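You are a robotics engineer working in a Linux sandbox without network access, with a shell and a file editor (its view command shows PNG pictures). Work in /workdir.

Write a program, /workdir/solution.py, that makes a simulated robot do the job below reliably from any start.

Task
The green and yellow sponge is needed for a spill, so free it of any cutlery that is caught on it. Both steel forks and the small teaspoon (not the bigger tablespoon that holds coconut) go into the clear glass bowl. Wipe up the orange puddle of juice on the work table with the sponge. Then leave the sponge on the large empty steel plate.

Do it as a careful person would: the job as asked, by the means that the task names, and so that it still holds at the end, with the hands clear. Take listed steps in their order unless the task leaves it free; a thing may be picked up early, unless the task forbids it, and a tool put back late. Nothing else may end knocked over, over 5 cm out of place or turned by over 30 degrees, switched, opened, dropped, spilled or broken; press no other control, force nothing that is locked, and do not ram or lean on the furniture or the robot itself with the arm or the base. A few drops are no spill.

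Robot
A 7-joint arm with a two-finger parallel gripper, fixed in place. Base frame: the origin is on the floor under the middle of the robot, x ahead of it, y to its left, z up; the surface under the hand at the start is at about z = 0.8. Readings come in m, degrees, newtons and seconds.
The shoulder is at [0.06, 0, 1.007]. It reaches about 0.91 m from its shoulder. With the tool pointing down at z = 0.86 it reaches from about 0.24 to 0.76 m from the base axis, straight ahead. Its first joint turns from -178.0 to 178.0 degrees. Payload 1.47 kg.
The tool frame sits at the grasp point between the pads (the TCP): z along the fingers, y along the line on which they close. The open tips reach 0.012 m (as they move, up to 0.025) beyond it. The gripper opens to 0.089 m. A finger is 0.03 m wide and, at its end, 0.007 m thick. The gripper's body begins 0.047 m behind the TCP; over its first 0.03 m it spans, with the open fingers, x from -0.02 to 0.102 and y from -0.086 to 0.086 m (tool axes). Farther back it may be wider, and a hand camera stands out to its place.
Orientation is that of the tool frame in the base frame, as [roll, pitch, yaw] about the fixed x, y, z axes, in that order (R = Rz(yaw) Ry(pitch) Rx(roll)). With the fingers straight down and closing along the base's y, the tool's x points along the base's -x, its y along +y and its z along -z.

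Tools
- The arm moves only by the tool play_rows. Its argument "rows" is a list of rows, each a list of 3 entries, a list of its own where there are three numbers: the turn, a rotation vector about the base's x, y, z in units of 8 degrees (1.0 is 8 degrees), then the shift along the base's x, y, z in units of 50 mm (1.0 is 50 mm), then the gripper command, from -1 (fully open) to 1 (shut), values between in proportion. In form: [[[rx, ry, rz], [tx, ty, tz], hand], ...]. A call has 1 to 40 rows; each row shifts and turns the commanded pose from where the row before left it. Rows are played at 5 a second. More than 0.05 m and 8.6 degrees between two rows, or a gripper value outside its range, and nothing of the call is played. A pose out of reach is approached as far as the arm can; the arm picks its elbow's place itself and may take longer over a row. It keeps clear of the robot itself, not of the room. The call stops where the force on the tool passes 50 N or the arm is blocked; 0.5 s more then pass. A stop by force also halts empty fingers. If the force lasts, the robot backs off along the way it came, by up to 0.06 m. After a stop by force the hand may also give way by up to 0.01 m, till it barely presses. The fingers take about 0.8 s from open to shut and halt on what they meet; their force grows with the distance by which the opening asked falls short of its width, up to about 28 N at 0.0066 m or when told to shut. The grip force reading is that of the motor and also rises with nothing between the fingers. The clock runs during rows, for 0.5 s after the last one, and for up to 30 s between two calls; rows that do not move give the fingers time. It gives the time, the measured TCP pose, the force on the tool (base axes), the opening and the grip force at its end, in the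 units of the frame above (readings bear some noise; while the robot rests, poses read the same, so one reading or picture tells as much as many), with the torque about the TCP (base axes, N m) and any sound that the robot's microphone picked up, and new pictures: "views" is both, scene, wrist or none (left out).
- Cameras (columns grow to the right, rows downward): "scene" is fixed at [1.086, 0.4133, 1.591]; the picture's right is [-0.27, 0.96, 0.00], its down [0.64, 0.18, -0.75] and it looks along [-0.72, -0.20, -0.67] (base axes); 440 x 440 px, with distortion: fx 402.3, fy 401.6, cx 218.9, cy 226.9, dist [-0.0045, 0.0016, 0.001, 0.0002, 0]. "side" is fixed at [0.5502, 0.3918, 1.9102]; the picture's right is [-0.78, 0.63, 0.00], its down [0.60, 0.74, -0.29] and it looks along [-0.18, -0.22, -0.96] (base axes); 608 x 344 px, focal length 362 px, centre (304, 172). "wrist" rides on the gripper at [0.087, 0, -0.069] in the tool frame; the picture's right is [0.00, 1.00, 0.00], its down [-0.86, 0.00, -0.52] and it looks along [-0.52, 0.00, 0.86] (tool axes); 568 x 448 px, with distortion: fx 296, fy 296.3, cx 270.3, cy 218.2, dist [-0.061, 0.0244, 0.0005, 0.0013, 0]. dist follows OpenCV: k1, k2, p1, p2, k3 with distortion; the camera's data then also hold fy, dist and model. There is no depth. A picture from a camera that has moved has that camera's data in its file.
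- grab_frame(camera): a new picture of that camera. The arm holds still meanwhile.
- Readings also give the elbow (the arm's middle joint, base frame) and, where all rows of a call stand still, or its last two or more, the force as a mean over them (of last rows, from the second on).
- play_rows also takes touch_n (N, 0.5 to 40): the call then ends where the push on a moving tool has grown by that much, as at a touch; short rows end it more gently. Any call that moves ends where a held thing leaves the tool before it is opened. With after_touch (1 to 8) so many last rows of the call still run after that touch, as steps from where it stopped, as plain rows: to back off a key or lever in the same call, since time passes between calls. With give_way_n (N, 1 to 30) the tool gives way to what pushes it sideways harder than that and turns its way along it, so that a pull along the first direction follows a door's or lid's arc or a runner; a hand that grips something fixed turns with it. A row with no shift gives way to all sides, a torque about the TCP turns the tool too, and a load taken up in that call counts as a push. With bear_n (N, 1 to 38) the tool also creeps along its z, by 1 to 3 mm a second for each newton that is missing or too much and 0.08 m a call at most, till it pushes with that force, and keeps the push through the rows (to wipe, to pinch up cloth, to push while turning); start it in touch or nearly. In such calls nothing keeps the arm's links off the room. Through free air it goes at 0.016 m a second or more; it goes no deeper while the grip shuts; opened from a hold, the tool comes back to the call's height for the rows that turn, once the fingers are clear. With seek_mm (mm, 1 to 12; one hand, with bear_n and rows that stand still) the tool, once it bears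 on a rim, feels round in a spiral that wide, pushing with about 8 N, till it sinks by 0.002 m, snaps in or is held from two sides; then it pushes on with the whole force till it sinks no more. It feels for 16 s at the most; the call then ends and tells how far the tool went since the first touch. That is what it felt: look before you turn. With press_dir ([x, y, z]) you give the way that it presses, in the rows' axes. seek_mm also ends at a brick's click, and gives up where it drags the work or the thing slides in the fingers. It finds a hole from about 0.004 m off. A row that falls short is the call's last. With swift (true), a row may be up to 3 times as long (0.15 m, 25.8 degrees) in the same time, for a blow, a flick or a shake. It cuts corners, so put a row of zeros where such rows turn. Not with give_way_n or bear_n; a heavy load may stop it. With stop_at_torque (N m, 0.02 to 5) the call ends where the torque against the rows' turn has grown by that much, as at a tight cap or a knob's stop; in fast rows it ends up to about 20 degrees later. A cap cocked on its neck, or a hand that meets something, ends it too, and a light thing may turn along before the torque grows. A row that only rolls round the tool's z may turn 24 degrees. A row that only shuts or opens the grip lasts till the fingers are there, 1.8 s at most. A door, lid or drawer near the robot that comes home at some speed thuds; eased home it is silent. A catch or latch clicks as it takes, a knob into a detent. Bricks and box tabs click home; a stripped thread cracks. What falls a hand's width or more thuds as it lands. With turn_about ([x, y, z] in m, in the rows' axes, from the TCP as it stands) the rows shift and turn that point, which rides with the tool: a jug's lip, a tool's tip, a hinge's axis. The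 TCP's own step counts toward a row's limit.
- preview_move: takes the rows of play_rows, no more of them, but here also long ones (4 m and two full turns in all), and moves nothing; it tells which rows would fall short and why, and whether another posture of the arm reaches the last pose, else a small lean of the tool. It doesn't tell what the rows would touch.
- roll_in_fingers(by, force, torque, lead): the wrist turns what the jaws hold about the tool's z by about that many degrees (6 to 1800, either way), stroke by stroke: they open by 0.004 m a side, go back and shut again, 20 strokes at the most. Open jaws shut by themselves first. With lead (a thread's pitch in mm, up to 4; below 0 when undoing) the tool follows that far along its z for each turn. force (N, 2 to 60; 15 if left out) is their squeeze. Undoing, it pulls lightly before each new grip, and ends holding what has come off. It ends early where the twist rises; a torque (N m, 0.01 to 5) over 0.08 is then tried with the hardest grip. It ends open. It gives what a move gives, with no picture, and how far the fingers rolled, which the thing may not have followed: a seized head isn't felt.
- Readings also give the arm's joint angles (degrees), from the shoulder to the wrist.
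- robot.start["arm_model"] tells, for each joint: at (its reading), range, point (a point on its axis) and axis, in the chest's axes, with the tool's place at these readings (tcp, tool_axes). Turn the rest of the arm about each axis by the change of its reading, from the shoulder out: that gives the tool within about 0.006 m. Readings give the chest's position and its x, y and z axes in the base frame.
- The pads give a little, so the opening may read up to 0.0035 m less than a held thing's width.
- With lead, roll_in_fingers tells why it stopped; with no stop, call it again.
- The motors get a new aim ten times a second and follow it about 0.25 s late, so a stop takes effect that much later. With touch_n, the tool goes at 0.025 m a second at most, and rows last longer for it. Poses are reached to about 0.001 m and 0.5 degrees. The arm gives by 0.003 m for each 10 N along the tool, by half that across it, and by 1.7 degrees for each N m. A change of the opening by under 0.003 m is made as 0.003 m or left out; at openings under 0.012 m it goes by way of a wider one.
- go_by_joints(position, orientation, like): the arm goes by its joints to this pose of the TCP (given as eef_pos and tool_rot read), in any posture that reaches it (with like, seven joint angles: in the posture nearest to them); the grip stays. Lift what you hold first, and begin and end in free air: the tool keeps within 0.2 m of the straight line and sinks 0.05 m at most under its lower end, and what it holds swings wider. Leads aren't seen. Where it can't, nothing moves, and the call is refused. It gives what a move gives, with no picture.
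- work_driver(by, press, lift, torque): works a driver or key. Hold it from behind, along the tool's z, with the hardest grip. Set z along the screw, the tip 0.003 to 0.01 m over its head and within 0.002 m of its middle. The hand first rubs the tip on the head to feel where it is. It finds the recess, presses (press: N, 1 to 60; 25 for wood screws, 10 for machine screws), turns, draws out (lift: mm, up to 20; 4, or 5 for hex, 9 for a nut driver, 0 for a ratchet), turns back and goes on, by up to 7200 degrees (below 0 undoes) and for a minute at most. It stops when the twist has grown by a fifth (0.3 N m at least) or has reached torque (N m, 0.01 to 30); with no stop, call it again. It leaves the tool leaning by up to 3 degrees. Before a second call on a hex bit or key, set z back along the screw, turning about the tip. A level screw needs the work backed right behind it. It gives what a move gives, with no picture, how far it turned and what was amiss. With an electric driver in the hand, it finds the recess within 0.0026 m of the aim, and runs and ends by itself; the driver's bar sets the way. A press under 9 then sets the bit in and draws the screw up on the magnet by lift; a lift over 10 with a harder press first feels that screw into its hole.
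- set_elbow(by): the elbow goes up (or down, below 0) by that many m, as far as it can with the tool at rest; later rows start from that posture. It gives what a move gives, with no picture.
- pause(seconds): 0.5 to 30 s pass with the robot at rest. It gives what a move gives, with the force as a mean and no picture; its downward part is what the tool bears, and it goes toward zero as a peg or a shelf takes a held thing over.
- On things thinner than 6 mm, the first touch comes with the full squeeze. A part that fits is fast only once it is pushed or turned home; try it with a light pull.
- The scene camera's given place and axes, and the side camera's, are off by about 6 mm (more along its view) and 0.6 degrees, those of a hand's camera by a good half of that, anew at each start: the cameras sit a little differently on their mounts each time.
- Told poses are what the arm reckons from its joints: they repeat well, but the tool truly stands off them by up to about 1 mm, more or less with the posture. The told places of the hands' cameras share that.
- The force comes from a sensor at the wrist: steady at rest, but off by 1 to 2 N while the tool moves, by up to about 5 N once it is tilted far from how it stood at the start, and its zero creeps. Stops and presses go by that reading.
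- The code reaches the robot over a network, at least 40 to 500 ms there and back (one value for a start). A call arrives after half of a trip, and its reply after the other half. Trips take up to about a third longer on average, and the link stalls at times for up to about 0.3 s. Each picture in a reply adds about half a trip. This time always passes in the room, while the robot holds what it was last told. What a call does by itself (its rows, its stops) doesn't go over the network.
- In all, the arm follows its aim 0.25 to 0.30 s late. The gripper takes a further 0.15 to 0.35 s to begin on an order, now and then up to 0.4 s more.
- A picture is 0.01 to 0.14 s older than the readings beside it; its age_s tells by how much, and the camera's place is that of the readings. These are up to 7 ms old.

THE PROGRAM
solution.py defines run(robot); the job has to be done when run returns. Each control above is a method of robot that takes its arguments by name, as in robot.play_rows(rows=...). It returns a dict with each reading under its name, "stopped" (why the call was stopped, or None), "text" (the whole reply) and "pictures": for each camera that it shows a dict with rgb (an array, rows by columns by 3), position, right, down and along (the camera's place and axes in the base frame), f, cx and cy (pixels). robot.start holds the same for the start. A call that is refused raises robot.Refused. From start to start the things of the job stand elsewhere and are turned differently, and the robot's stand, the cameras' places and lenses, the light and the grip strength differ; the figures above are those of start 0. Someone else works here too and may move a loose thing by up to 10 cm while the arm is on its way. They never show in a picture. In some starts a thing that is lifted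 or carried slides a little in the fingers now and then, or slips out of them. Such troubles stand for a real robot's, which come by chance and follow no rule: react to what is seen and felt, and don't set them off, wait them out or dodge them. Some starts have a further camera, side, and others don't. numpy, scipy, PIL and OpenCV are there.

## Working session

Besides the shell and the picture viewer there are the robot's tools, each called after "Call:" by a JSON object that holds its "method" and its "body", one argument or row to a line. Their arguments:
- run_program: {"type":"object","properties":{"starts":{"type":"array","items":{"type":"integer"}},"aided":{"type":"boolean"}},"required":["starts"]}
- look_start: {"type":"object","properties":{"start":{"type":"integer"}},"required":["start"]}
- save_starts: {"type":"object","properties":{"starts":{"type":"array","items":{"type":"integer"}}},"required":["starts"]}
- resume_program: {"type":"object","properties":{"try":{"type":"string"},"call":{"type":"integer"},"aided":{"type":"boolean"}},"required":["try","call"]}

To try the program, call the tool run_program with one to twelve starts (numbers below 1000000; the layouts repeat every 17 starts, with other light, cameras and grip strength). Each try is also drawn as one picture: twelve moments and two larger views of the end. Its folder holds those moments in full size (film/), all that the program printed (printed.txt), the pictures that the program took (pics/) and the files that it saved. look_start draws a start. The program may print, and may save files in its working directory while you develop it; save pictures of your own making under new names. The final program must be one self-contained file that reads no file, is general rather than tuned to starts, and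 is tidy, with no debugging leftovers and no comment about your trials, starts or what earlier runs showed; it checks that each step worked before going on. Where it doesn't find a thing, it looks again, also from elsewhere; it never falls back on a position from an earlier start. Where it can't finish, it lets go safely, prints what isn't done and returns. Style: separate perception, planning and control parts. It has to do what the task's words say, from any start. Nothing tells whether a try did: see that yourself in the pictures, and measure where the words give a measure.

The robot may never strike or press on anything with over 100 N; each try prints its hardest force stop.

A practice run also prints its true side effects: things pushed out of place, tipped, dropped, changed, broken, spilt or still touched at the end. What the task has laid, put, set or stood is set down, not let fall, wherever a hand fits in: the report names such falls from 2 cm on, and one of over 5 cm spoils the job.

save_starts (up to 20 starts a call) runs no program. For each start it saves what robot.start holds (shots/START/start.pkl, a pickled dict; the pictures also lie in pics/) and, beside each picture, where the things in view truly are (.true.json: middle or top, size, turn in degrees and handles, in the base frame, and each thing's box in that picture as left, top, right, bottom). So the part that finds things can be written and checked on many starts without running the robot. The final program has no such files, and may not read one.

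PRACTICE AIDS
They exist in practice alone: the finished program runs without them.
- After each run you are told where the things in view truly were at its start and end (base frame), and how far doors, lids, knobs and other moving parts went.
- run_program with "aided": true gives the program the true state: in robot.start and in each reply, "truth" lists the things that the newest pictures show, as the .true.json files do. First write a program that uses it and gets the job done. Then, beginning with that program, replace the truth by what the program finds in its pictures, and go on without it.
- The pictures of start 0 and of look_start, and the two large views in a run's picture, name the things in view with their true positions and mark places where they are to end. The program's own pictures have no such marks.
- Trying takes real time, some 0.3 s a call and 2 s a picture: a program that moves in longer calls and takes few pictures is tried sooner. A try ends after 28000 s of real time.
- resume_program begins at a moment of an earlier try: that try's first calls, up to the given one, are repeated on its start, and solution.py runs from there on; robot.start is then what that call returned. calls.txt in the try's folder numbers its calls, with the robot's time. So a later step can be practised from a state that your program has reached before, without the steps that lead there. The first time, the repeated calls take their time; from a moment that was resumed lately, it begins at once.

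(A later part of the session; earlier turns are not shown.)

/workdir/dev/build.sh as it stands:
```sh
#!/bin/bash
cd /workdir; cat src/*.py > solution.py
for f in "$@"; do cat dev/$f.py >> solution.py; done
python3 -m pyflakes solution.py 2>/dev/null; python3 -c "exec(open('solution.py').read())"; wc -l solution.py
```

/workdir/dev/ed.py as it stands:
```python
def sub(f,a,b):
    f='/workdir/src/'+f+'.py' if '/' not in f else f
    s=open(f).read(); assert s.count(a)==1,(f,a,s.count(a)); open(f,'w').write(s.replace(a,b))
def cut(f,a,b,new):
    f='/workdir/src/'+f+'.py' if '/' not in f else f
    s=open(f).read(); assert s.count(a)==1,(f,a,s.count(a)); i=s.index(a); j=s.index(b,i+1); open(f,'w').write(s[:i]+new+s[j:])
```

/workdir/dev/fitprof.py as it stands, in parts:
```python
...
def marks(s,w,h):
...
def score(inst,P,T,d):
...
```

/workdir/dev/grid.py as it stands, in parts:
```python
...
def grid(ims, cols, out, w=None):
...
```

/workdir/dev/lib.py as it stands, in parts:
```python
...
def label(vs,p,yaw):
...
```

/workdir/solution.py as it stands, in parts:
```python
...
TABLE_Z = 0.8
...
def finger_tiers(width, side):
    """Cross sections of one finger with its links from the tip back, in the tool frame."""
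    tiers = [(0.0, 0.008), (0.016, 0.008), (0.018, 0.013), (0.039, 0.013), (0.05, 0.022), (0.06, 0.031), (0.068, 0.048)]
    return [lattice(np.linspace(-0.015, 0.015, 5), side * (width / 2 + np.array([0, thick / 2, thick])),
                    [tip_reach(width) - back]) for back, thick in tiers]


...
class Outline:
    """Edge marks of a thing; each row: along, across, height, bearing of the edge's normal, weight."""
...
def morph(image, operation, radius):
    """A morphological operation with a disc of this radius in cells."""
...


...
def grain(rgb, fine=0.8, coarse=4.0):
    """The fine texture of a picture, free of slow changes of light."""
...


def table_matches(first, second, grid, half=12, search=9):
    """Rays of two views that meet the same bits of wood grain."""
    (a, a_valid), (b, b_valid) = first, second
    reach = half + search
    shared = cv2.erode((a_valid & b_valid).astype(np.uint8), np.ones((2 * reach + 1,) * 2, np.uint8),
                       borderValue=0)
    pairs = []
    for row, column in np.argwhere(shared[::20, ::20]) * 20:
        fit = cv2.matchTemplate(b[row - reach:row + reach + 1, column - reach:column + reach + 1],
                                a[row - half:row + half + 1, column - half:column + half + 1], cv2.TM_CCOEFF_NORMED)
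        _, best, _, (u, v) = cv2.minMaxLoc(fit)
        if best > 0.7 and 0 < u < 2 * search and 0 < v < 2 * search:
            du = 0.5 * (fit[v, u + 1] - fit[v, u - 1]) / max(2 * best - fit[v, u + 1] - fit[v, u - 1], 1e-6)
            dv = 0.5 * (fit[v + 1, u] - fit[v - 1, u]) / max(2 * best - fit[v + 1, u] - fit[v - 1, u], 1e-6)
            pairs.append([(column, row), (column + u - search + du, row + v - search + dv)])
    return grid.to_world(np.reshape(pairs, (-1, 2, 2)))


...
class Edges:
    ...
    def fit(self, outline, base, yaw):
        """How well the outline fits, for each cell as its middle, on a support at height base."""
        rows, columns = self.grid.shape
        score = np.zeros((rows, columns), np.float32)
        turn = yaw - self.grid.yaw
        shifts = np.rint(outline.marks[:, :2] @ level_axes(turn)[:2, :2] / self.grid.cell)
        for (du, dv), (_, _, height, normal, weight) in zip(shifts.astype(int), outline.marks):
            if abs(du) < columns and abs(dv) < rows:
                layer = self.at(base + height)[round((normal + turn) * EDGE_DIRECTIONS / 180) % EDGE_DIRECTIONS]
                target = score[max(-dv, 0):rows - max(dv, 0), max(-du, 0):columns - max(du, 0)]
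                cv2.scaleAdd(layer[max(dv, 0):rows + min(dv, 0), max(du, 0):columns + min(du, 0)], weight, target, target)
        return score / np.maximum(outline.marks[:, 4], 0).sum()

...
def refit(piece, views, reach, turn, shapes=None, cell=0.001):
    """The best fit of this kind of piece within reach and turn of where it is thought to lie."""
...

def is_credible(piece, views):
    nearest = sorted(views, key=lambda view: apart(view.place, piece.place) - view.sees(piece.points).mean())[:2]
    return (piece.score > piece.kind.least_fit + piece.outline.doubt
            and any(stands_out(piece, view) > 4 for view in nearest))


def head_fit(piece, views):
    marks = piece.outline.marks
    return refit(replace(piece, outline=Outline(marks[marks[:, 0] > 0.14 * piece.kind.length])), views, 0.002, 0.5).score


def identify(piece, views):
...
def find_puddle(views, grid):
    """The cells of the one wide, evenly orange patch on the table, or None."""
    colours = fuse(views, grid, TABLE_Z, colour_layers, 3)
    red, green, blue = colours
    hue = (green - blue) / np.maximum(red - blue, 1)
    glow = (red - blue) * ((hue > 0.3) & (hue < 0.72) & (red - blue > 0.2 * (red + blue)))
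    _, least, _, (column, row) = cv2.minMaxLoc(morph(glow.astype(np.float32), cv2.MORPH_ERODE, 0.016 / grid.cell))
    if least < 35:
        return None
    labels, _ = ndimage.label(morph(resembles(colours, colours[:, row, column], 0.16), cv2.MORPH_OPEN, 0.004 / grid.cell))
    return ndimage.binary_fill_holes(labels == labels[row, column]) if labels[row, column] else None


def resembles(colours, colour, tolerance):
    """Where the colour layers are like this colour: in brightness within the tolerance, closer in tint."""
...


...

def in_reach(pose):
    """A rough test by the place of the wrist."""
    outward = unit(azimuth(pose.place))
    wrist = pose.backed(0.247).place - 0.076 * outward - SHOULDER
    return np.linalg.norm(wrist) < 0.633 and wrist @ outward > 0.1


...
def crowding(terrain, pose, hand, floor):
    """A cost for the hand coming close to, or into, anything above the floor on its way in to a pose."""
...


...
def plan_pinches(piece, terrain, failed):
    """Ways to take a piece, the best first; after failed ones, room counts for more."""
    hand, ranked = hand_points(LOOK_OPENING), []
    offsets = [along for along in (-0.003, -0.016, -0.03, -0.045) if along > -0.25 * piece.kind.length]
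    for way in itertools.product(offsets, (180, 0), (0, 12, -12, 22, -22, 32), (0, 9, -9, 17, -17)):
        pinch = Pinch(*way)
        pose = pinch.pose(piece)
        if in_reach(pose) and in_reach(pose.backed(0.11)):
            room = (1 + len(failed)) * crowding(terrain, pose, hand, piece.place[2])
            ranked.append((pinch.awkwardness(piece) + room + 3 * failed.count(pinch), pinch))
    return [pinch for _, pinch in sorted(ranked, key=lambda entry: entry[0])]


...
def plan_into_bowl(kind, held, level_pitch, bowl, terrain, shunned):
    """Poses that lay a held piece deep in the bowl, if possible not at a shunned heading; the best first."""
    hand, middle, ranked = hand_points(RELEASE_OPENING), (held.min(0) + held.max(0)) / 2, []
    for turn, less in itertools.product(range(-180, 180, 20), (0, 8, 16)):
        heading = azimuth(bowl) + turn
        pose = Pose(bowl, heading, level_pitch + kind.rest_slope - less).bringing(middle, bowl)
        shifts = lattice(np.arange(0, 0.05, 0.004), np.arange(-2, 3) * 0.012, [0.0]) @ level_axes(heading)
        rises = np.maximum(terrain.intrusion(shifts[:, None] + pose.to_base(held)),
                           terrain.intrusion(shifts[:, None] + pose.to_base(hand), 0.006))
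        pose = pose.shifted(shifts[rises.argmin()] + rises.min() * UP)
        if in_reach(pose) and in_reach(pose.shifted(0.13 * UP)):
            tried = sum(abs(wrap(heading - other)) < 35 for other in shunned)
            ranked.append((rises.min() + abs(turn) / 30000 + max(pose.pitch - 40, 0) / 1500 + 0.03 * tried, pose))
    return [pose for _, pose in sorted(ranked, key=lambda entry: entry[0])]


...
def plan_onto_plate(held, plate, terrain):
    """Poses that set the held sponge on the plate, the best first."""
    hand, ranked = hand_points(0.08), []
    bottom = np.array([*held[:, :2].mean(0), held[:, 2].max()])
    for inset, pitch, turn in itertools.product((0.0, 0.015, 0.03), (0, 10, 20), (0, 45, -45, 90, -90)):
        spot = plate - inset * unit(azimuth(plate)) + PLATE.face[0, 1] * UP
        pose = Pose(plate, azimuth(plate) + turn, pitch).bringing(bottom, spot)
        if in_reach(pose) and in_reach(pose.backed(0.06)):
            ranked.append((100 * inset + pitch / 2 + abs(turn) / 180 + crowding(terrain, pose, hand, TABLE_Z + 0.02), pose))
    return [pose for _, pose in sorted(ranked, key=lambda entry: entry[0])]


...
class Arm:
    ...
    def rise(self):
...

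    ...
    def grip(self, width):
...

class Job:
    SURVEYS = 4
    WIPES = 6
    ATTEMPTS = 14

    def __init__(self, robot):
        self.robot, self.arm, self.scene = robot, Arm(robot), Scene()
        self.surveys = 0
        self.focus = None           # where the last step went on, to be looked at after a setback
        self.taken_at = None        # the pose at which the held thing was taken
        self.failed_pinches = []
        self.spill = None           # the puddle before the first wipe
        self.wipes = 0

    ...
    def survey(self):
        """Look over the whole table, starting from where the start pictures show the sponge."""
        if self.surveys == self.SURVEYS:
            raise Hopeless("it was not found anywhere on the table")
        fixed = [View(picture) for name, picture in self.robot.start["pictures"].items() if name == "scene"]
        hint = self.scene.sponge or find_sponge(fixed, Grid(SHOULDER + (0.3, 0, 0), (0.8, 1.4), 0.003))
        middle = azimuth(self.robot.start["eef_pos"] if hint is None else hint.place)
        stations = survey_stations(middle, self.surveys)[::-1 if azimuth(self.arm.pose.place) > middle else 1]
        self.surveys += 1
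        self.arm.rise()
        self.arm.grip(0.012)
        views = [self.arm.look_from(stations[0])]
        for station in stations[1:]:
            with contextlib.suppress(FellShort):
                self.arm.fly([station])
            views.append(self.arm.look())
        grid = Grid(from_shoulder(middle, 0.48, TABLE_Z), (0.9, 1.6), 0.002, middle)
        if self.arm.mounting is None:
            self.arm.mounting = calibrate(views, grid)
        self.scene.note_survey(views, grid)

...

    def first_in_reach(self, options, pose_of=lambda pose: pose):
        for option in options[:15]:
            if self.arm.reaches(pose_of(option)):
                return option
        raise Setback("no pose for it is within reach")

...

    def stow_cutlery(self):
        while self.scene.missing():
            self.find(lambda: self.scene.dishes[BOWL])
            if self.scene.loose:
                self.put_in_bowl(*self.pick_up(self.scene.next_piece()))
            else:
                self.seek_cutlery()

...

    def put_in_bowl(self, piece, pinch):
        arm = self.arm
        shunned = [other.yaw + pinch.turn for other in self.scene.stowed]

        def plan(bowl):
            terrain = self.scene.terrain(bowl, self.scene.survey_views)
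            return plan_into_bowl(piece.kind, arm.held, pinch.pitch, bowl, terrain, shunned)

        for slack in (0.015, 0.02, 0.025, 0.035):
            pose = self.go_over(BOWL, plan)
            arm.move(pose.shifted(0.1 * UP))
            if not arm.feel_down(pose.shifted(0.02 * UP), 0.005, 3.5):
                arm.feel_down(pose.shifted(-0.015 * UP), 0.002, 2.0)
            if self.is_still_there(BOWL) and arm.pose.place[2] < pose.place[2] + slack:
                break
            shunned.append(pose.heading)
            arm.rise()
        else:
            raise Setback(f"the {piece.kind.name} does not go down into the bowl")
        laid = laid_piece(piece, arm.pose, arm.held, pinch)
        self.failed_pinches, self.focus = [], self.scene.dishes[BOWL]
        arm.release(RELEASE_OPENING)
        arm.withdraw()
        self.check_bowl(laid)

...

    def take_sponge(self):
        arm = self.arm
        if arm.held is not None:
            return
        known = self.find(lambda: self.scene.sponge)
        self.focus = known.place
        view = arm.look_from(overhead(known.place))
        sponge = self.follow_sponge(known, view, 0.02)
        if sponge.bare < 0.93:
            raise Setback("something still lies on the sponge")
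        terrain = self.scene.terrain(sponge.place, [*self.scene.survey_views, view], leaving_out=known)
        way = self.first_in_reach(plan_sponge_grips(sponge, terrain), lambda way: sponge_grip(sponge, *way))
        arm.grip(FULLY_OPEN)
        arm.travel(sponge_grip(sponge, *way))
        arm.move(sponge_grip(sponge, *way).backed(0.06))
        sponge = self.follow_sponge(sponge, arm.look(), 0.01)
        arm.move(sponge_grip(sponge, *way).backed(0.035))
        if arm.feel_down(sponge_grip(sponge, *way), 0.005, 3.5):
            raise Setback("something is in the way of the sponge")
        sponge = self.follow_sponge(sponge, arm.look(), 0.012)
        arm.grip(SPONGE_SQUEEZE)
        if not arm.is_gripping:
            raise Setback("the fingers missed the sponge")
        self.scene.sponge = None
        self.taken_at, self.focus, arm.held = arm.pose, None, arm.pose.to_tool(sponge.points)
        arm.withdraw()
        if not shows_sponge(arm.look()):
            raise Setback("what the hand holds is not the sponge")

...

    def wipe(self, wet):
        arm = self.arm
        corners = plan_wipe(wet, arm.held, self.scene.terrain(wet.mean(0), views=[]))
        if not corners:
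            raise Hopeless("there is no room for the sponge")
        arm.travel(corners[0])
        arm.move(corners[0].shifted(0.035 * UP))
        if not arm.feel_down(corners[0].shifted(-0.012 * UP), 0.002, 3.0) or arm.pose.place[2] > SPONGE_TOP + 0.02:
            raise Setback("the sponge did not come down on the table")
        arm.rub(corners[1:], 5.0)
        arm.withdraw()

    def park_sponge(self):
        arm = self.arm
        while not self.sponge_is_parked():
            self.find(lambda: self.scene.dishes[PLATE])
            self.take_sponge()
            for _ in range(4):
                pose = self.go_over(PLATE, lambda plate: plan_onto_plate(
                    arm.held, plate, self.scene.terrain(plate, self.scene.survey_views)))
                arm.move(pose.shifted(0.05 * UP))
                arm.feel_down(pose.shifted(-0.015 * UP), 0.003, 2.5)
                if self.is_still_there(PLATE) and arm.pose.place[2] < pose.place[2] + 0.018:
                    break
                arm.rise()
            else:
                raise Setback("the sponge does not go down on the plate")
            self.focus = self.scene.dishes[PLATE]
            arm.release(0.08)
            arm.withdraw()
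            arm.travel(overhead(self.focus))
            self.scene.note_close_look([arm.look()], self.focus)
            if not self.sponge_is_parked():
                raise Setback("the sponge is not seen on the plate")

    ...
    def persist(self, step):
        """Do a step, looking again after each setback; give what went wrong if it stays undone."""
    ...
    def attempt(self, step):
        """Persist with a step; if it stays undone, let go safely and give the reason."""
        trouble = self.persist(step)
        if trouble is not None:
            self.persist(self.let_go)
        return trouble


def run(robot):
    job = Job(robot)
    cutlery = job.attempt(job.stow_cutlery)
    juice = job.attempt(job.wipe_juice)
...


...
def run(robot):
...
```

Call:
{"method": "resume_program", "body": {
  "try": "019_start36",
  "call": 139,
  "aided": true
}}

```text
start 36: the program crashed; ended at 341 s after 4 calls; force stops 0; side effects: sponge was laid on the spill, not wiped over it; picture: runs/021_start36/film.png
truly, at the start (base frame, m): fork middle [0.329, 0.297, 0.838], turned -45.0 degrees; glass mixing bowl middle [0.565, -0.033, 0.844], turned -179.0 degrees; teaspoon middle [0.304, 0.268, 0.838], turned -45.0 degrees; fork middle [0.245, 0.345, 0.811], turned 47.0 degrees; sponge middle [0.311, 0.283, 0.816]; draining plate middle [0.288, 0.583, 0.809], turned -46.0 degrees; lid latch middle [0.578, 0.416, 0.904], slid to 0.0 (shut 0.0, open 0.009); grinder jar middle [0.629, 0.364, 0.856], turned -45.0 degrees; jar spindle middle [0.646, 0.348, 0.831], turned to -0.0 degrees (shut 0.0, open 360.0); coconut slice middle [0.709, 0.245, 0.806], turned -56.0 degrees; coconut slice middle [0.72, 0.241, 0.811], turned -57.0 degrees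; coconut slice middle [0.728, 0.248, 0.808], turned -55.0 degrees; tablespoon middle [0.753, 0.195, 0.809], turned -56.0 degrees
truly, at the end (base frame, m): fork middle [0.604, -0.037, 0.859], turned 176.0 degrees; glass mixing bowl middle [0.565, -0.033, 0.844], turned -179.0 degrees; teaspoon middle [0.539, -0.024, 0.837], turned -56.0 degrees; fork middle [0.546, -0.061, 0.863], turned 74.0 degrees; sponge middle [0.342, 0.312, 0.816]; draining plate middle [0.288, 0.583, 0.809], turned -46.0 degrees; lid latch middle [0.578, 0.416, 0.904], slid to 0.0 (shut 0.0, open 0.009); grinder jar middle [0.629, 0.364, 0.856], turned -45.0 degrees; grinder jar lid middle [0.495, 0.637, 0.823], turned -45.0 degrees; coconut slice middle [0.72, 0.241, 0.811], turned -57.0 degrees; coconut slice middle [0.728, 0.248, 0.808], turned -55.0 degrees
truly, parts that move: lid latch slides from 0 (shut) to 9 (open) mm: 0 at the start, 0 to 0 on the way, 0 at the end; jar spindle turns from 0 (shut) to 360 (open) degrees: -0 at the start, -0 to -0 on the way, -0 at the end; pulse button slides from 0 (shut) to 4 (open) mm: -0 at the start, -0 to -0 on the way, -0 at the end
Pose([0.31, 0.284, 1.02] h134 p1 r0)
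Pose([0.31, 0.284, 0.868] h133 p1 r-70) [0.0, 0.3, -0.5]
setback t=341 pic0: the arm fell short of a pose
Traceback (most recent call last):
  File "solution.py", line 1736, in run
    arm.grip(0.07); arm.move(arm.pose.backed(0.06), 0.01); arm.move(arm.pose.at_height(1.02)); arm.move(p)
                    ~~~~~~~~^^^^^^^^^^^^^^^^^^^^^^^^^^^^^
  File "solution.py", line 1192, in move
    return self.play(self.path([replace(goal, heading=heading)], step), **options)
           ~~~~~~~~~^^^^^^^^^^^^^^^^^^^^^^^^^^^^^^^^^^^^^^^^^^^^^^^^^^^^^^^^^^^^^^
  File "solution.py", line 1718, in _p
    try: return _play(self, path, **o)
                ~~~~~^^^^^^^^^^^^^^^^^
  File "solution.py", line 1186, in play
    raise FellShort("the arm fell short of a pose")
<run_path>.FellShort: the arm fell short of a pose
```

```bash
cd /workdir; dev/build.sh; awk 'length>120 {print FILENAME":"FNR": "length}' src/*.py; python3 - <<'E'
import ast,re
s=open('/workdir/solution.py').read(); t=ast.parse(s)
names=set()
for n in ast.walk(t):
    if isinstance(n,(ast.FunctionDef,ast.ClassDef)): names.add(n.name)
    if isinstance(n,ast.Name) and isinstance(n.ctx,ast.Store): names.add(n.id)
    if isinstance(n,ast.Attribute) and isinstance(n.ctx,ast.Store): names.add(n.attr)
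    if isinstance(n,ast.arg): names.add(n.arg)
    if isinstance(n,ast.alias): names.add(n.asname or n.name)
print([n for n in names if len(re.findall(r'\b'+re.escape(n)+r'\b',s))<2])
for f in ast.walk(t):
    if isinstance(f,ast.FunctionDef):
        loads={n.id for n in ast.walk(f) if isinstance(n,ast.Name) and isinstance(n.ctx,ast.Load)}
        st={n.id for n in ast.walk(f) if isinstance(n,ast.Name) and isinstance(n.ctx,ast.Store)}|{a.arg for a in f.args.args}
        u=st-loads-{'_','self','cls'}
        if u: print(f.name,u)
E
grep -n "#" solution.py | grep -v "====" | cut -c1-150
```

```text
1654 solution.py
src/c_edges.py:54: 122
src/c_edges.py:133: 121
src/d_colour.py:58: 122
src/f_plan.py:214: 124
[]
17:# Models: geometry and the hand
126:# Models: the things
133:    doubt: float = 0.0      # how much better than usual it must fit to be believed
270:# Perception: cameras
448:# Perception: things known by their outline
634:# Perception: things known by their colour
729:# Perception: what stands in the hand's way
807:# Perception: what is known of the table
910:# Planning
1126:# Control
1268:# The job
1283:        self.focus = None           # where the last step went on, to be looked at after a setback
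1284:        self.taken_at = None        # the pose at which the held thing was taken
1286:        self.spill = None           # the puddle before the first wipe
1289:    # ---- looking ----
1357:    # ---- cutlery ----
1493:    # ---- sponge ----
1595:    # ---- setbacks ----
```

```bash
cd /workdir; cat > /tmp/e2.py <<'E'
exec(open('/workdir/dev/ed.py').read())
sub('c_edges','''                target = score[max(-dv, 0):rows - max(dv, 0), max(-du, 0):columns - max(du, 0)]
                cv2.scaleAdd(layer[max(dv, 0):rows + min(dv, 0), max(du, 0):columns + min(du, 0)], weight, target, target)
''','''                source = layer[max(dv, 0):rows + min(dv, 0), max(du, 0):columns + min(du, 0)]
                target = score[max(-dv, 0):rows - max(dv, 0), max(-du, 0):columns - max(du, 0)]
                cv2.scaleAdd(source, weight, target, target)
''')
sub('c_edges','''    marks = piece.outline.marks
    return refit(replace(piece, outline=Outline(marks[marks[:, 0] > 0.14 * piece.kind.length])), views, 0.002, 0.5).score
''','''    marks = piece.outline.marks
    head = Outline(marks[marks[:, 0] > 0.14 * piece.kind.length])
    return refit(replace(piece, outline=head), views, 0.002, 0.5).score
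''')
sub('c_edges','''def is_credible(piece, views):
''','''def is_credible(piece, views):
    """Whether the outline fits well and its handle is more than a mere edge, such as the table's."""
''')
sub('d_colour','''    labels, _ = ndimage.label(morph(resembles(colours, colours[:, row, column], 0.16), cv2.MORPH_OPEN, 0.004 / grid.cell))
''','''    alike = resembles(colours, colours[:, row, column], 0.16)
    labels, _ = ndimage.label(morph(alike, cv2.MORPH_OPEN, 0.004 / grid.cell))
''')
sub('f_plan','''            ranked.append((100 * inset + pitch / 2 + abs(turn) / 180 + crowding(terrain, pose, hand, TABLE_Z + 0.02), pose))
    return [pose for _, pose in sorted(ranked, key=lambda entry: entry[0])]
''','''            room = crowding(terrain, pose, hand, TABLE_Z + 0.02)
            ranked.append((100 * inset + pitch / 2 + abs(turn) / 180 + room, pose))
    return cheapest_first(ranked)
''')
sub('f_plan','''    return [pose for _, pose in sorted(ranked, key=lambda entry: entry[0])]
''','''    return cheapest_first(ranked)
''')
sub('f_plan','''    return [pinch for _, pinch in sorted(ranked, key=lambda entry: entry[0])]
''','''    return cheapest_first(ranked)
''')
sub('f_plan','''def in_reach(pose):
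''','''def cheapest_first(ranked):
    """The options of a list of (cost, option), in order."""
    return [option for _, option in sorted(ranked, key=lambda entry: entry[0])]


def in_reach(pose):
''')
sub('b_view','''    """Rays of two views that meet the same bits of wood grain."""''','''    """Pairs of places at which two maps of the table show the same bits of wood grain."""''')
sub('a1_head','''    tiers = [(0.0, 0.008), (0.016, 0.008), (0.018, 0.013), (0.039, 0.013), (0.05, 0.022), (0.06, 0.031), (0.068, 0.048)]
''','''    tiers = [(0.0, 0.008), (0.016, 0.008), (0.018, 0.013), (0.039, 0.013),
             (0.05, 0.022), (0.06, 0.031), (0.068, 0.048)]
''')
sub('h_job','''        self.arm.rise()
        self.arm.grip(0.012)
''','''        self.arm.rise()
        if self.arm.held is None:
            self.arm.grip(0.012)
''')
sub('h_job','''        trouble = self.persist(step)
        if trouble is not None:
''','''        self.surveys = 0
        trouble = self.persist(step)
        if trouble is not None:
''')
sub('h_job','''class Job:
    SURVEYS = 4
''','''class Job:
    """The steps of the job; each looks, plans, moves and checks, and raises a Setback if the check fails."""
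    SURVEYS = 4
''')
sub('h_job','''    def first_in_reach(self, options, pose_of=lambda pose: pose):
''','''    def first_in_reach(self, options, pose_of=lambda pose: pose):
        """The first planned option that the robot itself says it can reach."""
''')
sub('h_job','''    def stow_cutlery(self):
''','''    def stow_cutlery(self):
        """Bring piece after piece to the bowl, seeking those whose place is not known."""
''')
sub('h_job','''    def put_in_bowl(self, piece, pinch):
''','''    def put_in_bowl(self, piece, pinch):
        """Lower the held piece until it touches deep in the bowl, and only then let go."""
''')
sub('h_job','''    def take_sponge(self):
''','''    def take_sponge(self):
        """Take the sponge across its width, once its top is seen to be bare."""
''')
sub('h_job','''    def park_sponge(self):
''','''    def park_sponge(self):
        """Set the sponge down on the plate, and see that it lies there."""
''')
sub('h_job','''    def wipe(self, wet):
''','''    def wipe(self, wet):
        """One pass to and fro over the wet points, bearing down lightly."""
''')
sub('h_job','''def run(robot):
''','''def run(robot):
    """Do the steps in their order; a lost piece that turns up later is still put into the bowl."""
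''')
E
python3 /tmp/e2.py; dev/build.sh; awk 'length>120 {print FILENAME":"FNR": "length}' solution.py; grep -n -i "trial\|start [0-9]\|run [0-9]\|debug\|print(" solution.py; cp solution.py dev/final_v1.py; md5sum solution.py
```

```text
1675 solution.py
1675:            print(f"Not done: {aim} ({trouble}).")
6a986a7b3c438204cd1a17571f5d6482  solution.py
```

Call:
{"method": "run_program", "body": {
  "starts": [1700,1701,1702,1703,1704,1705,1706,1707,1708]
}}

```text
start 1700: the program ran to its end; ended at 480 s after 185 calls; force stops 0; side effects: none; picture: runs/022_start1700/film.png
truly, at the start (base frame, m): fork middle [0.364, 0.262, 0.838], turned -45.0 degrees; glass mixing bowl middle [0.563, -0.045, 0.844], turned -107.0 degrees; teaspoon middle [0.34, 0.232, 0.838], turned -45.0 degrees; fork middle [0.403, 0.431, 0.811], turned -119.0 degrees; sponge middle [0.347, 0.247, 0.816]; draining plate middle [0.297, 0.58, 0.809], turned -45.0 degrees; kitchen scale tare button middle [0.114, 0.688, 0.819], slid to -0.0 (shut 0.0, open 0.002); pulse button middle [0.43, 0.687, 0.874], slid to -0.0 (shut 0.0, open 0.004); speed dial middle [0.389, 0.721, 0.868], turned to 0.0 degrees (shut 0.0, open 135.0)
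truly, at the end (base frame, m): fork middle [0.602, -0.057, 0.859], turned 171.0 degrees; glass mixing bowl middle [0.563, -0.045, 0.844], turned -107.0 degrees; teaspoon middle [0.557, -0.063, 0.833], turned 72.0 degrees; fork middle [0.557, -0.02, 0.868], turned -76.0 degrees; sponge middle [0.295, 0.58, 0.82]; draining plate middle [0.297, 0.58, 0.809], turned -45.0 degrees; pulse button middle [0.43, 0.687, 0.874], slid to -0.0 (shut 0.0, open 0.004); speed dial middle [0.389, 0.721, 0.868], turned to 0.0 degrees (shut 0.0, open 135.0); kitchen scale tare button middle [0.114, 0.688, 0.819], slid to -0.0 (shut 0.0, open 0.002); grinder jar lid middle [0.53, 0.601, 0.823], turned -45.0 degrees; lid latch middle [0.614, 0.381, 0.904], slid to 0.0 (shut 0.0, open 0.009); mixer grinder middle [0.472, 0.784, 0.876], turned -45.0 degrees; kitchen scale middle [0.131, 0.788, 0.809], turned -42.0 degrees
truly, parts that move: kitchen scale tare button slides from 0 (shut) to 2 (open) mm: -0 at the start, -0 to -0 on the way, -0 at the end; pulse button slides from 0 (shut) to 4 (open) mm: -0 at the start, -0 to -0 on the way, -0 at the end; speed dial turns from 0 (shut) to 135 (open) degrees: 0 at the start, 0 to 0 on the way, 0 at the end; lid latch slides from 0 (shut) to 9 (open) mm: 0 at the start, 0 to 0 on the way, 0 at the end; jar spindle turns from 0 (shut) to 360 (open) degrees: -0 at the start, -0 to -0 on the way, -0 at the end

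start 1701: the program ran to its end; ended at 1319 s after 477 calls; force stops 0; side effects: none; picture: runs/022_start1701/film.png
truly, at the start (base frame, m): fork middle [0.364, 0.333, 0.838], turned -45.0 degrees; glass mixing bowl middle [0.663, 0.007, 0.844], turned 34.0 degrees; teaspoon middle [0.34, 0.303, 0.838], turned -45.0 degrees; fork middle [0.592, 0.535, 0.811], turned -119.0 degrees; sponge middle [0.347, 0.318, 0.816]; draining plate middle [0.338, 0.564, 0.809], turned -126.0 degrees; lid latch middle [0.614, 0.451, 0.904], slid to 0.0 (shut 0.0, open 0.009)
truly, at the end (base frame, m): fork middle [0.632, -0.024, 0.859], turned 60.0 degrees; glass mixing bowl middle [0.663, 0.007, 0.844], turned 34.0 degrees; teaspoon middle [0.672, 0.014, 0.835], turned 176.0 degrees; fork middle [0.704, 0.021, 0.858], turned -150.0 degrees; sponge middle [0.339, 0.564, 0.82]; draining plate middle [0.338, 0.564, 0.809], turned -126.0 degrees; tablespoon middle [0.789, 0.231, 0.809], turned -56.0 degrees
truly, parts that move: lid latch slides from 0 (shut) to 9 (open) mm: 0 at the start, 0 to 0 on the way, 0 at the end; jar spindle turns from 0 (shut) to 360 (open) degrees: -0 at the start, -0 to -0 on the way, -0 at the end; pulse button slides from 0 (shut) to 4 (open) mm: -0 at the start, -0 to -0 on the way, -0 at the end; speed dial turns from 0 (shut) to 135 (open) degrees: 0 at the start, 0 to 0 on the way, 0 at the end; kitchen scale tare button slides from 0 (shut) to 2 (open) mm: -0 at the start, -0 to -0 on the way, -0 at the end

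start 1702: the program ran to its end; ended at 388 s after 172 calls; force stops 0; side effects: none; picture: runs/022_start1702/film.png
truly, at the start (base frame, m): fork middle [0.329, 0.297, 0.838], turned -45.0 degrees; glass mixing bowl middle [0.565, -0.033, 0.844], turned -179.0 degrees; teaspoon middle [0.305, 0.268, 0.838], turned -45.0 degrees; fork middle [0.245, 0.345, 0.811], turned 47.0 degrees; sponge middle [0.311, 0.283, 0.816]; draining plate middle [0.288, 0.583, 0.809], turned -46.0 degrees; pulse button middle [0.395, 0.722, 0.874], slid to -0.0 (shut 0.0, open 0.004); speed dial middle [0.354, 0.757, 0.868], turned to 0.0 degrees (shut 0.0, open 135.0); lid latch middle [0.578, 0.416, 0.904], slid to 0.0 (shut 0.0, open 0.009); kitchen scale tare button middle [0.079, 0.723, 0.819], slid to -0.0 (shut 0.0, open 0.002); grinder jar lid middle [0.495, 0.636, 0.823], turned -45.0 degrees
truly, at the end (base frame, m): fork middle [0.604, -0.037, 0.859], turned 178.0 degrees; glass mixing bowl middle [0.565, -0.033, 0.844], turned -179.0 degrees; teaspoon middle [0.545, -0.044, 0.835], turned 55.0 degrees; fork middle [0.569, -0.06, 0.865], turned 118.0 degrees; sponge middle [0.292, 0.58, 0.82]; draining plate middle [0.289, 0.583, 0.809], turned -46.0 degrees; pulse button middle [0.395, 0.722, 0.874], slid to -0.0 (shut 0.0, open 0.004); speed dial middle [0.354, 0.757, 0.868], turned to 0.0 degrees (shut 0.0, open 135.0); grinder jar lid middle [0.495, 0.636, 0.823], turned -45.0 degrees; lid latch middle [0.578, 0.416, 0.904], slid to 0.0 (shut 0.0, open 0.009); kitchen scale tare button middle [0.079, 0.723, 0.819], slid to -0.0 (shut 0.0, open 0.002); drive coupler middle [0.438, 0.82, 0.954], turned to -0.0 degrees (shut 0.0, open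 360.0); mixer grinder middle [0.437, 0.819, 0.876], turned -45.0 degrees; kitchen scale middle [0.095, 0.824, 0.809], turned -42.0 degrees; grinder jar middle [0.63, 0.364, 0.856], turned -45.0 degrees
truly, parts that move: pulse button slides from 0 (shut) to 4 (open) mm: -0 at the start, -0 to -0 on the way, -0 at the end; speed dial turns from 0 (shut) to 135 (open) degrees: 0 at the start, 0 to 0 on the way, 0 at the end; lid latch slides from 0 (shut) to 9 (open) mm: 0 at the start, 0 to 0 on the way, 0 at the end; kitchen scale tare button slides from 0 (shut) to 2 (open) mm: -0 at the start, -0 to -0 on the way, -0 at the end; drive coupler turns from 0 (shut) to 360 (open) degrees: -0 at the start, -0 to -0 on the way, -0 at the end; jar spindle turns from 0 (shut) to 360 (open) degrees: -0 at the start, -0 to -0 on the way, -0 at the end

start 1703: the program ran to its end; ended at 377 s after 150 calls; force stops 0; side effects: none; picture: runs/022_start1703/film.png
truly, at the start (base frame, m): fork middle [0.364, 0.333, 0.838], turned -45.0 degrees; glass mixing bowl middle [0.606, 0.179, 0.844], turned 46.0 degrees; teaspoon middle [0.34, 0.303, 0.838], turned -45.0 degrees; fork middle [0.456, 0.261, 0.811], turned 46.0 degrees; sponge middle [0.347, 0.318, 0.816]; draining plate middle [0.297, 0.651, 0.809], turned -45.0 degrees
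truly, at the end (base frame, m): fork middle [0.643, 0.192, 0.858], turned -161.0 degrees; glass mixing bowl middle [0.606, 0.179, 0.844], turned 46.0 degrees; teaspoon middle [0.615, 0.175, 0.834], turned 133.0 degrees; fork middle [0.582, 0.213, 0.862], turned -80.0 degrees; sponge middle [0.292, 0.648, 0.82]; draining plate middle [0.297, 0.651, 0.809], turned -45.0 degrees; pulse button middle [0.43, 0.758, 0.874], slid to -0.0 (shut 0.0, open 0.004); speed dial middle [0.389, 0.792, 0.868], turned to 0.0 degrees (shut 0.0, open 135.0); kitchen scale tare button middle [0.114, 0.758, 0.819], slid to -0.0 (shut 0.0, open 0.002); grinder jar lid middle [0.53, 0.672, 0.823], turned -45.0 degrees; drive coupler middle [0.473, 0.856, 0.954], turned to -0.0 degrees (shut 0.0, open 360.0); lid latch middle [0.614, 0.451, 0.904], slid to 0.0 (shut 0.0, open 0.009); mixer grinder middle [0.472, 0.855, 0.876], turned -45.0 degrees; kitchen scale middle [0.13, 0.859, 0.809], turned -42.0 degrees
truly, parts that move: lid latch slides from 0 (shut) to 9 (open) mm: 0 at the start, 0 to 0 on the way, 0 at the end; jar spindle turns from 0 (shut) to 360 (open) degrees: -0 at the start, -0 to -0 on the way, -0 at the end; pulse button slides from 0 (shut) to 4 (open) mm: -0 at the start, -0 to -0 on the way, -0 at the end; speed dial turns from 0 (shut) to 135 (open) degrees: 0 at the start, 0 to 0 on the way, 0 at the end; drive coupler turns from 0 (shut) to 360 (open) degrees: -0 at the start, -0 to -0 on the way, -0 at the end; kitchen scale tare button slides from 0 (shut) to 2 (open) mm: -0 at the start, -0 to -0 on the way, -0 at the end

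start 1704: the program ran to its end; ended at 414 s after 158 calls; force stops 0; side effects: none; picture: runs/022_start1704/film.png
truly, at the start (base frame, m): fork middle [0.364, 0.262, 0.838], turned -45.0 degrees; glass mixing bowl middle [0.636, 0.042, 0.844], turned -52.0 degrees; teaspoon middle [0.34, 0.232, 0.838], turned -45.0 degrees; fork middle [0.448, 0.16, 0.811], turned 85.0 degrees; sponge middle [0.347, 0.247, 0.816]; draining plate middle [0.297, 0.58, 0.809], turned -45.0 degrees; lid latch middle [0.614, 0.381, 0.904], slid to 0.0 (shut 0.0, open 0.009); pulse button middle [0.43, 0.687, 0.874], slid to -0.0 (shut 0.0, open 0.004); speed dial middle [0.389, 0.721, 0.868], turned to 0.0 degrees (shut 0.0, open 135.0); grinder jar lid middle [0.53, 0.601, 0.823], turned -45.0 degrees
truly, at the end (base frame, m): fork middle [0.674, 0.047, 0.859], turned -174.0 degrees; glass mixing bowl middle [0.636, 0.042, 0.844], turned -52.0 degrees; teaspoon middle [0.615, 0.055, 0.836], turned -65.0 degrees; fork middle [0.62, 0.072, 0.866], turned -90.0 degrees; sponge middle [0.296, 0.58, 0.82]; draining plate middle [0.297, 0.58, 0.809], turned -45.0 degrees; pulse button middle [0.43, 0.687, 0.874], slid to -0.0 (shut 0.0, open 0.004); speed dial middle [0.389, 0.721, 0.868], turned to 0.0 degrees (shut 0.0, open 135.0); kitchen scale tare button middle [0.114, 0.688, 0.819], slid to -0.0 (shut 0.0, open 0.002); grinder jar lid middle [0.53, 0.601, 0.823], turned -45.0 degrees; drive coupler middle [0.473, 0.785, 0.954], turned to -0.0 degrees (shut 0.0, open 360.0); lid latch middle [0.614, 0.381, 0.904], slid to 0.0 (shut 0.0, open 0.009); kitchen scale middle [0.131, 0.788, 0.809], turned -42.0 degrees; mixer grinder middle [0.472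, 0.784, 0.876], turned -45.0 degrees
truly, parts that move: lid latch slides from 0 (shut) to 9 (open) mm: 0 at the start, 0 to 0 on the way, 0 at the end; pulse button slides from 0 (shut) to 4 (open) mm: -0 at the start, -0 to -0 on the way, -0 at the end; speed dial turns from 0 (shut) to 135 (open) degrees: 0 at the start, 0 to 0 on the way, 0 at the end; kitchen scale tare button slides from 0 (shut) to 2 (open) mm: -0 at the start, -0 to -0 on the way, -0 at the end; drive coupler turns from 0 (shut) to 360 (open) degrees: -0 at the start, -0 to -0 on the way, -0 at the end; jar spindle turns from 0 (shut) to 360 (open) degrees: -0 at the start, -0 to -0 on the way, -0 at the end

start 1705: the program ran to its end; ended at 387 s after 172 calls; force stops 0; side effects: none; picture: runs/022_start1705/film.png
truly, at the start (base frame, m): fork middle [0.4, 0.297, 0.838], turned -45.0 degrees; glass mixing bowl middle [0.673, 0.034, 0.844], turned -36.0 degrees; teaspoon middle [0.375, 0.268, 0.838], turned -45.0 degrees; fork middle [0.476, 0.343, 0.811], turned 158.0 degrees; sponge middle [0.382, 0.283, 0.816]; draining plate middle [0.3, 0.639, 0.809], turned -51.0 degrees
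truly, at the end (base frame, m): fork middle [0.712, 0.037, 0.858], turned -177.0 degrees; glass mixing bowl middle [0.673, 0.034, 0.844], turned -36.0 degrees; teaspoon middle [0.652, 0.02, 0.837], turned 71.0 degrees; fork middle [0.681, 0.003, 0.868], turned 138.0 degrees; sponge middle [0.301, 0.635, 0.82]; draining plate middle [0.3, 0.639, 0.809], turned -51.0 degrees; kitchen scale tare button middle [0.149, 0.723, 0.819], slid to -0.0 (shut 0.0, open 0.002); pulse button middle [0.466, 0.722, 0.874], slid to -0.0 (shut 0.0, open 0.004); speed dial middle [0.424, 0.757, 0.868], turned to 0.0 degrees (shut 0.0, open 135.0); kitchen scale middle [0.166, 0.824, 0.809], turned -42.0 degrees; drive coupler middle [0.509, 0.82, 0.954], turned to -0.0 degrees (shut 0.0, open 360.0); grinder jar lid middle [0.565, 0.637, 0.823], turned -45.0 degrees; mixer grinder middle [0.508, 0.819, 0.876], turned -45.0 degrees; lid latch middle [0.649, 0.416, 0.904], slid to 0.0 (shut 0.0, open 0.009)
truly, parts that move: lid latch slides from 0 (shut) to 9 (open) mm: 0 at the start, 0 to 0 on the way, 0 at the end; jar spindle turns from 0 (shut) to 360 (open) degrees: -0 at the start, -0 to -0 on the way, -0 at the end; speed dial turns from 0 (shut) to 135 (open) degrees: 0 at the start, 0 to 0 on the way, 0 at the end; drive coupler turns from 0 (shut) to 360 (open) degrees: -0 at the start, -0 to -0 on the way, -0 at the end; kitchen scale tare button slides from 0 (shut) to 2 (open) mm: -0 at the start, -0 to -0 on the way, -0 at the end; pulse button slides from 0 (shut) to 4 (open) mm: -0 at the start, -0 to -0 on the way, -0 at the end

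start 1706: the program ran to its end; ended at 463 s after 202 calls; force stops 0; side effects: none; picture: runs/022_start1706/film.png
truly, at the start (base frame, m): fork middle [0.364, 0.333, 0.838], turned -45.0 degrees; glass mixing bowl middle [0.651, 0.071, 0.844], turned -145.0 degrees; teaspoon middle [0.34, 0.303, 0.838], turned -45.0 degrees; fork middle [0.635, 0.289, 0.811], turned -47.0 degrees; sponge middle [0.347, 0.318, 0.816]; draining plate middle [0.404, 0.511, 0.809], turned -138.0 degrees
truly, at the end (base frame, m): fork middle [0.686, 0.054, 0.859], turned 150.0 degrees; glass mixing bowl middle [0.651, 0.071, 0.844], turned -145.0 degrees; teaspoon middle [0.623, 0.076, 0.838], turned -52.0 degrees; fork middle [0.646, 0.099, 0.865], turned -91.0 degrees; sponge middle [0.406, 0.509, 0.82]; draining plate middle [0.404, 0.511, 0.809], turned -138.0 degrees; lid latch middle [0.614, 0.451, 0.904], slid to 0.0 (shut 0.0, open 0.009); grinder jar middle [0.665, 0.399, 0.856], turned -45.0 degrees; grinder jar lid middle [0.53, 0.672, 0.823], turned -45.0 degrees; jar spindle middle [0.681, 0.383, 0.831], turned to -0.0 degrees (shut 0.0, open 360.0); speed dial middle [0.389, 0.792, 0.868], turned to 0.0 degrees (shut 0.0, open 135.0); drive coupler middle [0.473, 0.856, 0.954], turned to -0.0 degrees (shut 0.0, open 360.0)
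truly, parts that move: lid latch slides from 0 (shut) to 9 (open) mm: 0 at the start, 0 to 0 on the way, 0 at the end; jar spindle turns from 0 (shut) to 360 (open) degrees: -0 at the start, -0 to -0 on the way, -0 at the end; speed dial turns from 0 (shut) to 135 (open) degrees: 0 at the start, 0 to 0 on the way, 0 at the end; drive coupler turns from 0 (shut) to 360 (open) degrees: -0 at the start, -0 to -0 on the way, -0 at the end; pulse button slides from 0 (shut) to 4 (open) mm: -0 at the start, -0 to -0 on the way, -0 at the end; kitchen scale tare button slides from 0 (shut) to 2 (open) mm: -0 at the start, -0 to -0 on the way, -0 at the end

start 1707: the program ran to its end; ended at 362 s after 160 calls; force stops 0; side effects: none; picture: runs/022_start1707/film.png
truly, at the start (base frame, m): fork middle [0.393, -0.023, 0.838], turned -90.0 degrees; glass mixing bowl middle [0.408, -0.423, 0.844], turned 157.0 degrees; teaspoon middle [0.355, -0.026, 0.838], turned -90.0 degrees; fork middle [0.561, 0.075, 0.811], turned -159.0 degrees; sponge middle [0.37, -0.02, 0.816]; draining plate middle [0.549, 0.282, 0.809], turned 105.0 degrees; kitchen scale tare button middle [0.517, 0.455, 0.819], slid to -0.0 (shut 0.0, open 0.002); speed dial middle [0.735, 0.285, 0.868], turned to 0.0 degrees (shut 0.0, open 135.0); pulse button middle [0.74, 0.231, 0.874], slid to -0.0 (shut 0.0, open 0.004); kitchen scale middle [0.6, 0.515, 0.809], turned -87.0 degrees
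truly, at the end (base frame, m): fork middle [0.408, -0.462, 0.858], turned 89.0 degrees; glass mixing bowl middle [0.408, -0.423, 0.844], turned 157.0 degrees; teaspoon middle [0.427, -0.421, 0.834], turned 167.0 degrees; fork middle [0.44, -0.433, 0.865], turned 133.0 degrees; sponge middle [0.545, 0.275, 0.82]; draining plate middle [0.549, 0.282, 0.809], turned 105.0 degrees; kitchen scale tare button middle [0.517, 0.455, 0.819], slid to -0.0 (shut 0.0, open 0.002); pulse button middle [0.74, 0.231, 0.874], slid to -0.0 (shut 0.0, open 0.004); speed dial middle [0.735, 0.285, 0.868], turned to 0.0 degrees (shut 0.0, open 135.0); grinder jar lid middle [0.75, 0.1, 0.823], turned -90.0 degrees; drive coupler middle [0.84, 0.27, 0.954], turned to -0.0 degrees (shut 0.0, open 360.0); kitchen scale middle [0.6, 0.515, 0.809], turned -87.0 degrees; mixer grinder middle [0.838, 0.27, 0.876], turned -90.0 degrees; lid latch middle [0.653, -0.115, 0.904], slid to 0.0 (shut 0.0, open 0.009)
truly, parts that move: kitchen scale tare button slides from 0 (shut) to 2 (open) mm: -0 at the start, -0 to -0 on the way, -0 at the end; speed dial turns from 0 (shut) to 135 (open) degrees: 0 at the start, 0 to 0 on the way, 0 at the end; pulse button slides from 0 (shut) to 4 (open) mm: -0 at the start, -0 to -0 on the way, -0 at the end; drive coupler turns from 0 (shut) to 360 (open) degrees: -0 at the start, -0 to -0 on the way, -0 at the end; lid latch slides from 0 (shut) to 9 (open) mm: 0 at the start, 0 to 0 on the way, 0 at the end; jar spindle turns from 0 (shut) to 360 (open) degrees: -0 at the start, -0 to -0 on the way, -0 at the end

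start 1708: the program ran to its end; ended at 355 s after 151 calls; force stops 0; side effects: none; picture: runs/022_start1708/film.png
truly, at the start (base frame, m): fork middle [0.393, -0.023, 0.838], turned -90.0 degrees; glass mixing bowl middle [0.322, -0.306, 0.844], turned -19.0 degrees; teaspoon middle [0.355, -0.026, 0.838], turned -90.0 degrees; fork middle [0.696, -0.027, 0.811], turned 160.0 degrees; sponge middle [0.37, -0.02, 0.816]; draining plate middle [0.543, 0.276, 0.809], turned 164.0 degrees; lid latch middle [0.653, -0.115, 0.904], slid to 0.0 (shut 0.0, open 0.009); pulse button middle [0.74, 0.231, 0.874], slid to -0.0 (shut 0.0, open 0.004); speed dial middle [0.735, 0.285, 0.868], turned to 0.0 degrees (shut 0.0, open 135.0)
truly, at the end (base frame, m): fork middle [0.355, -0.327, 0.859], turned 150.0 degrees; glass mixing bowl middle [0.322, -0.306, 0.844], turned -19.0 degrees; teaspoon middle [0.297, -0.307, 0.836], turned 38.0 degrees; fork middle [0.312, -0.338, 0.868], turned 112.0 degrees; sponge middle [0.543, 0.273, 0.82]; draining plate middle [0.543, 0.276, 0.809], turned 164.0 degrees; kitchen scale tare button middle [0.517, 0.455, 0.819], slid to -0.0 (shut 0.0, open 0.002); pulse button middle [0.74, 0.231, 0.874], slid to -0.0 (shut 0.0, open 0.004); speed dial middle [0.735, 0.285, 0.868], turned to 0.0 degrees (shut 0.0, open 135.0); grinder jar lid middle [0.75, 0.1, 0.823], turned -90.0 degrees; kitchen scale middle [0.6, 0.515, 0.809], turned -87.0 degrees; drive coupler middle [0.84, 0.27, 0.954], turned to -0.0 degrees (shut 0.0, open 360.0); lid latch middle [0.653, -0.115, 0.904], slid to 0.0 (shut 0.0, open 0.009); mixer grinder middle [0.838, 0.27, 0.876], turned -90.0 degrees
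truly, parts that move: lid latch slides from 0 (shut) to 9 (open) mm: 0 at the start, 0 to 0 on the way, 0 at the end; pulse button slides from 0 (shut) to 4 (open) mm: -0 at the start, -0 to -0 on the way, -0 at the end; speed dial turns from 0 (shut) to 135 (open) degrees: 0 at the start, 0 to 0 on the way, 0 at the end; kitchen scale tare button slides from 0 (shut) to 2 (open) mm: -0 at the start, -0 to -0 on the way, -0 at the end; drive coupler turns from 0 (shut) to 360 (open) degrees: -0 at the start, -0 to -0 on the way, -0 at the end; jar spindle turns from 0 (shut) to 360 (open) degrees: -0 at the start, -0 to -0 on the way, -0 at the end
```

```bash
cd /workdir; cat runs/022_start*/printed.txt; ls runs/022_start1701/pics | head -8; ls runs/022_start1701/pics | wc -l; ls runs/022_start1701/film; cat runs/022_start1701/pics/$(ls runs/022_start1701/pics | grep json | sed -n 12p); grep -c go_by runs/022_start*/calls.txt
```

```text
000_scene.json
000_scene.png
000_side.json
000_side.png
000_wrist.json
000_wrist.png
004_wrist.json
004_wrist.png
270
00_0s.png
01_71s.png
02_92s.png
03_143s.png
04_193s.png
05_292s.png
06_374s.png
07_532s.png
08_674s.png
09_958s.png
10_1122s.png
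11_1319s.png
{"position": [0.3223, 0.286, 1.1406], "right": [0.7365, -0.6764, 0.0025], "down": [-0.6764, -0.7365, -0.0022], "along": [0.0033, -0.0, -1.0], "f": 296.0, "cx": 270.3, "cy": 218.2, "fy": 296.3, "dist": [-0.061, 0.0244, 0.0005, 0.0013, 0], "model": "radial", "age_s": 0.034}runs/022_start1700/calls.txt:8
runs/022_start1701/calls.txt:60
runs/022_start1702/calls.txt:6
runs/022_start1703/calls.txt:3
runs/022_start1704/calls.txt:10
runs/022_start1705/calls.txt:7
runs/022_start1706/calls.txt:6
runs/022_start1707/calls.txt:5
runs/022_start1708/calls.txt:8
```

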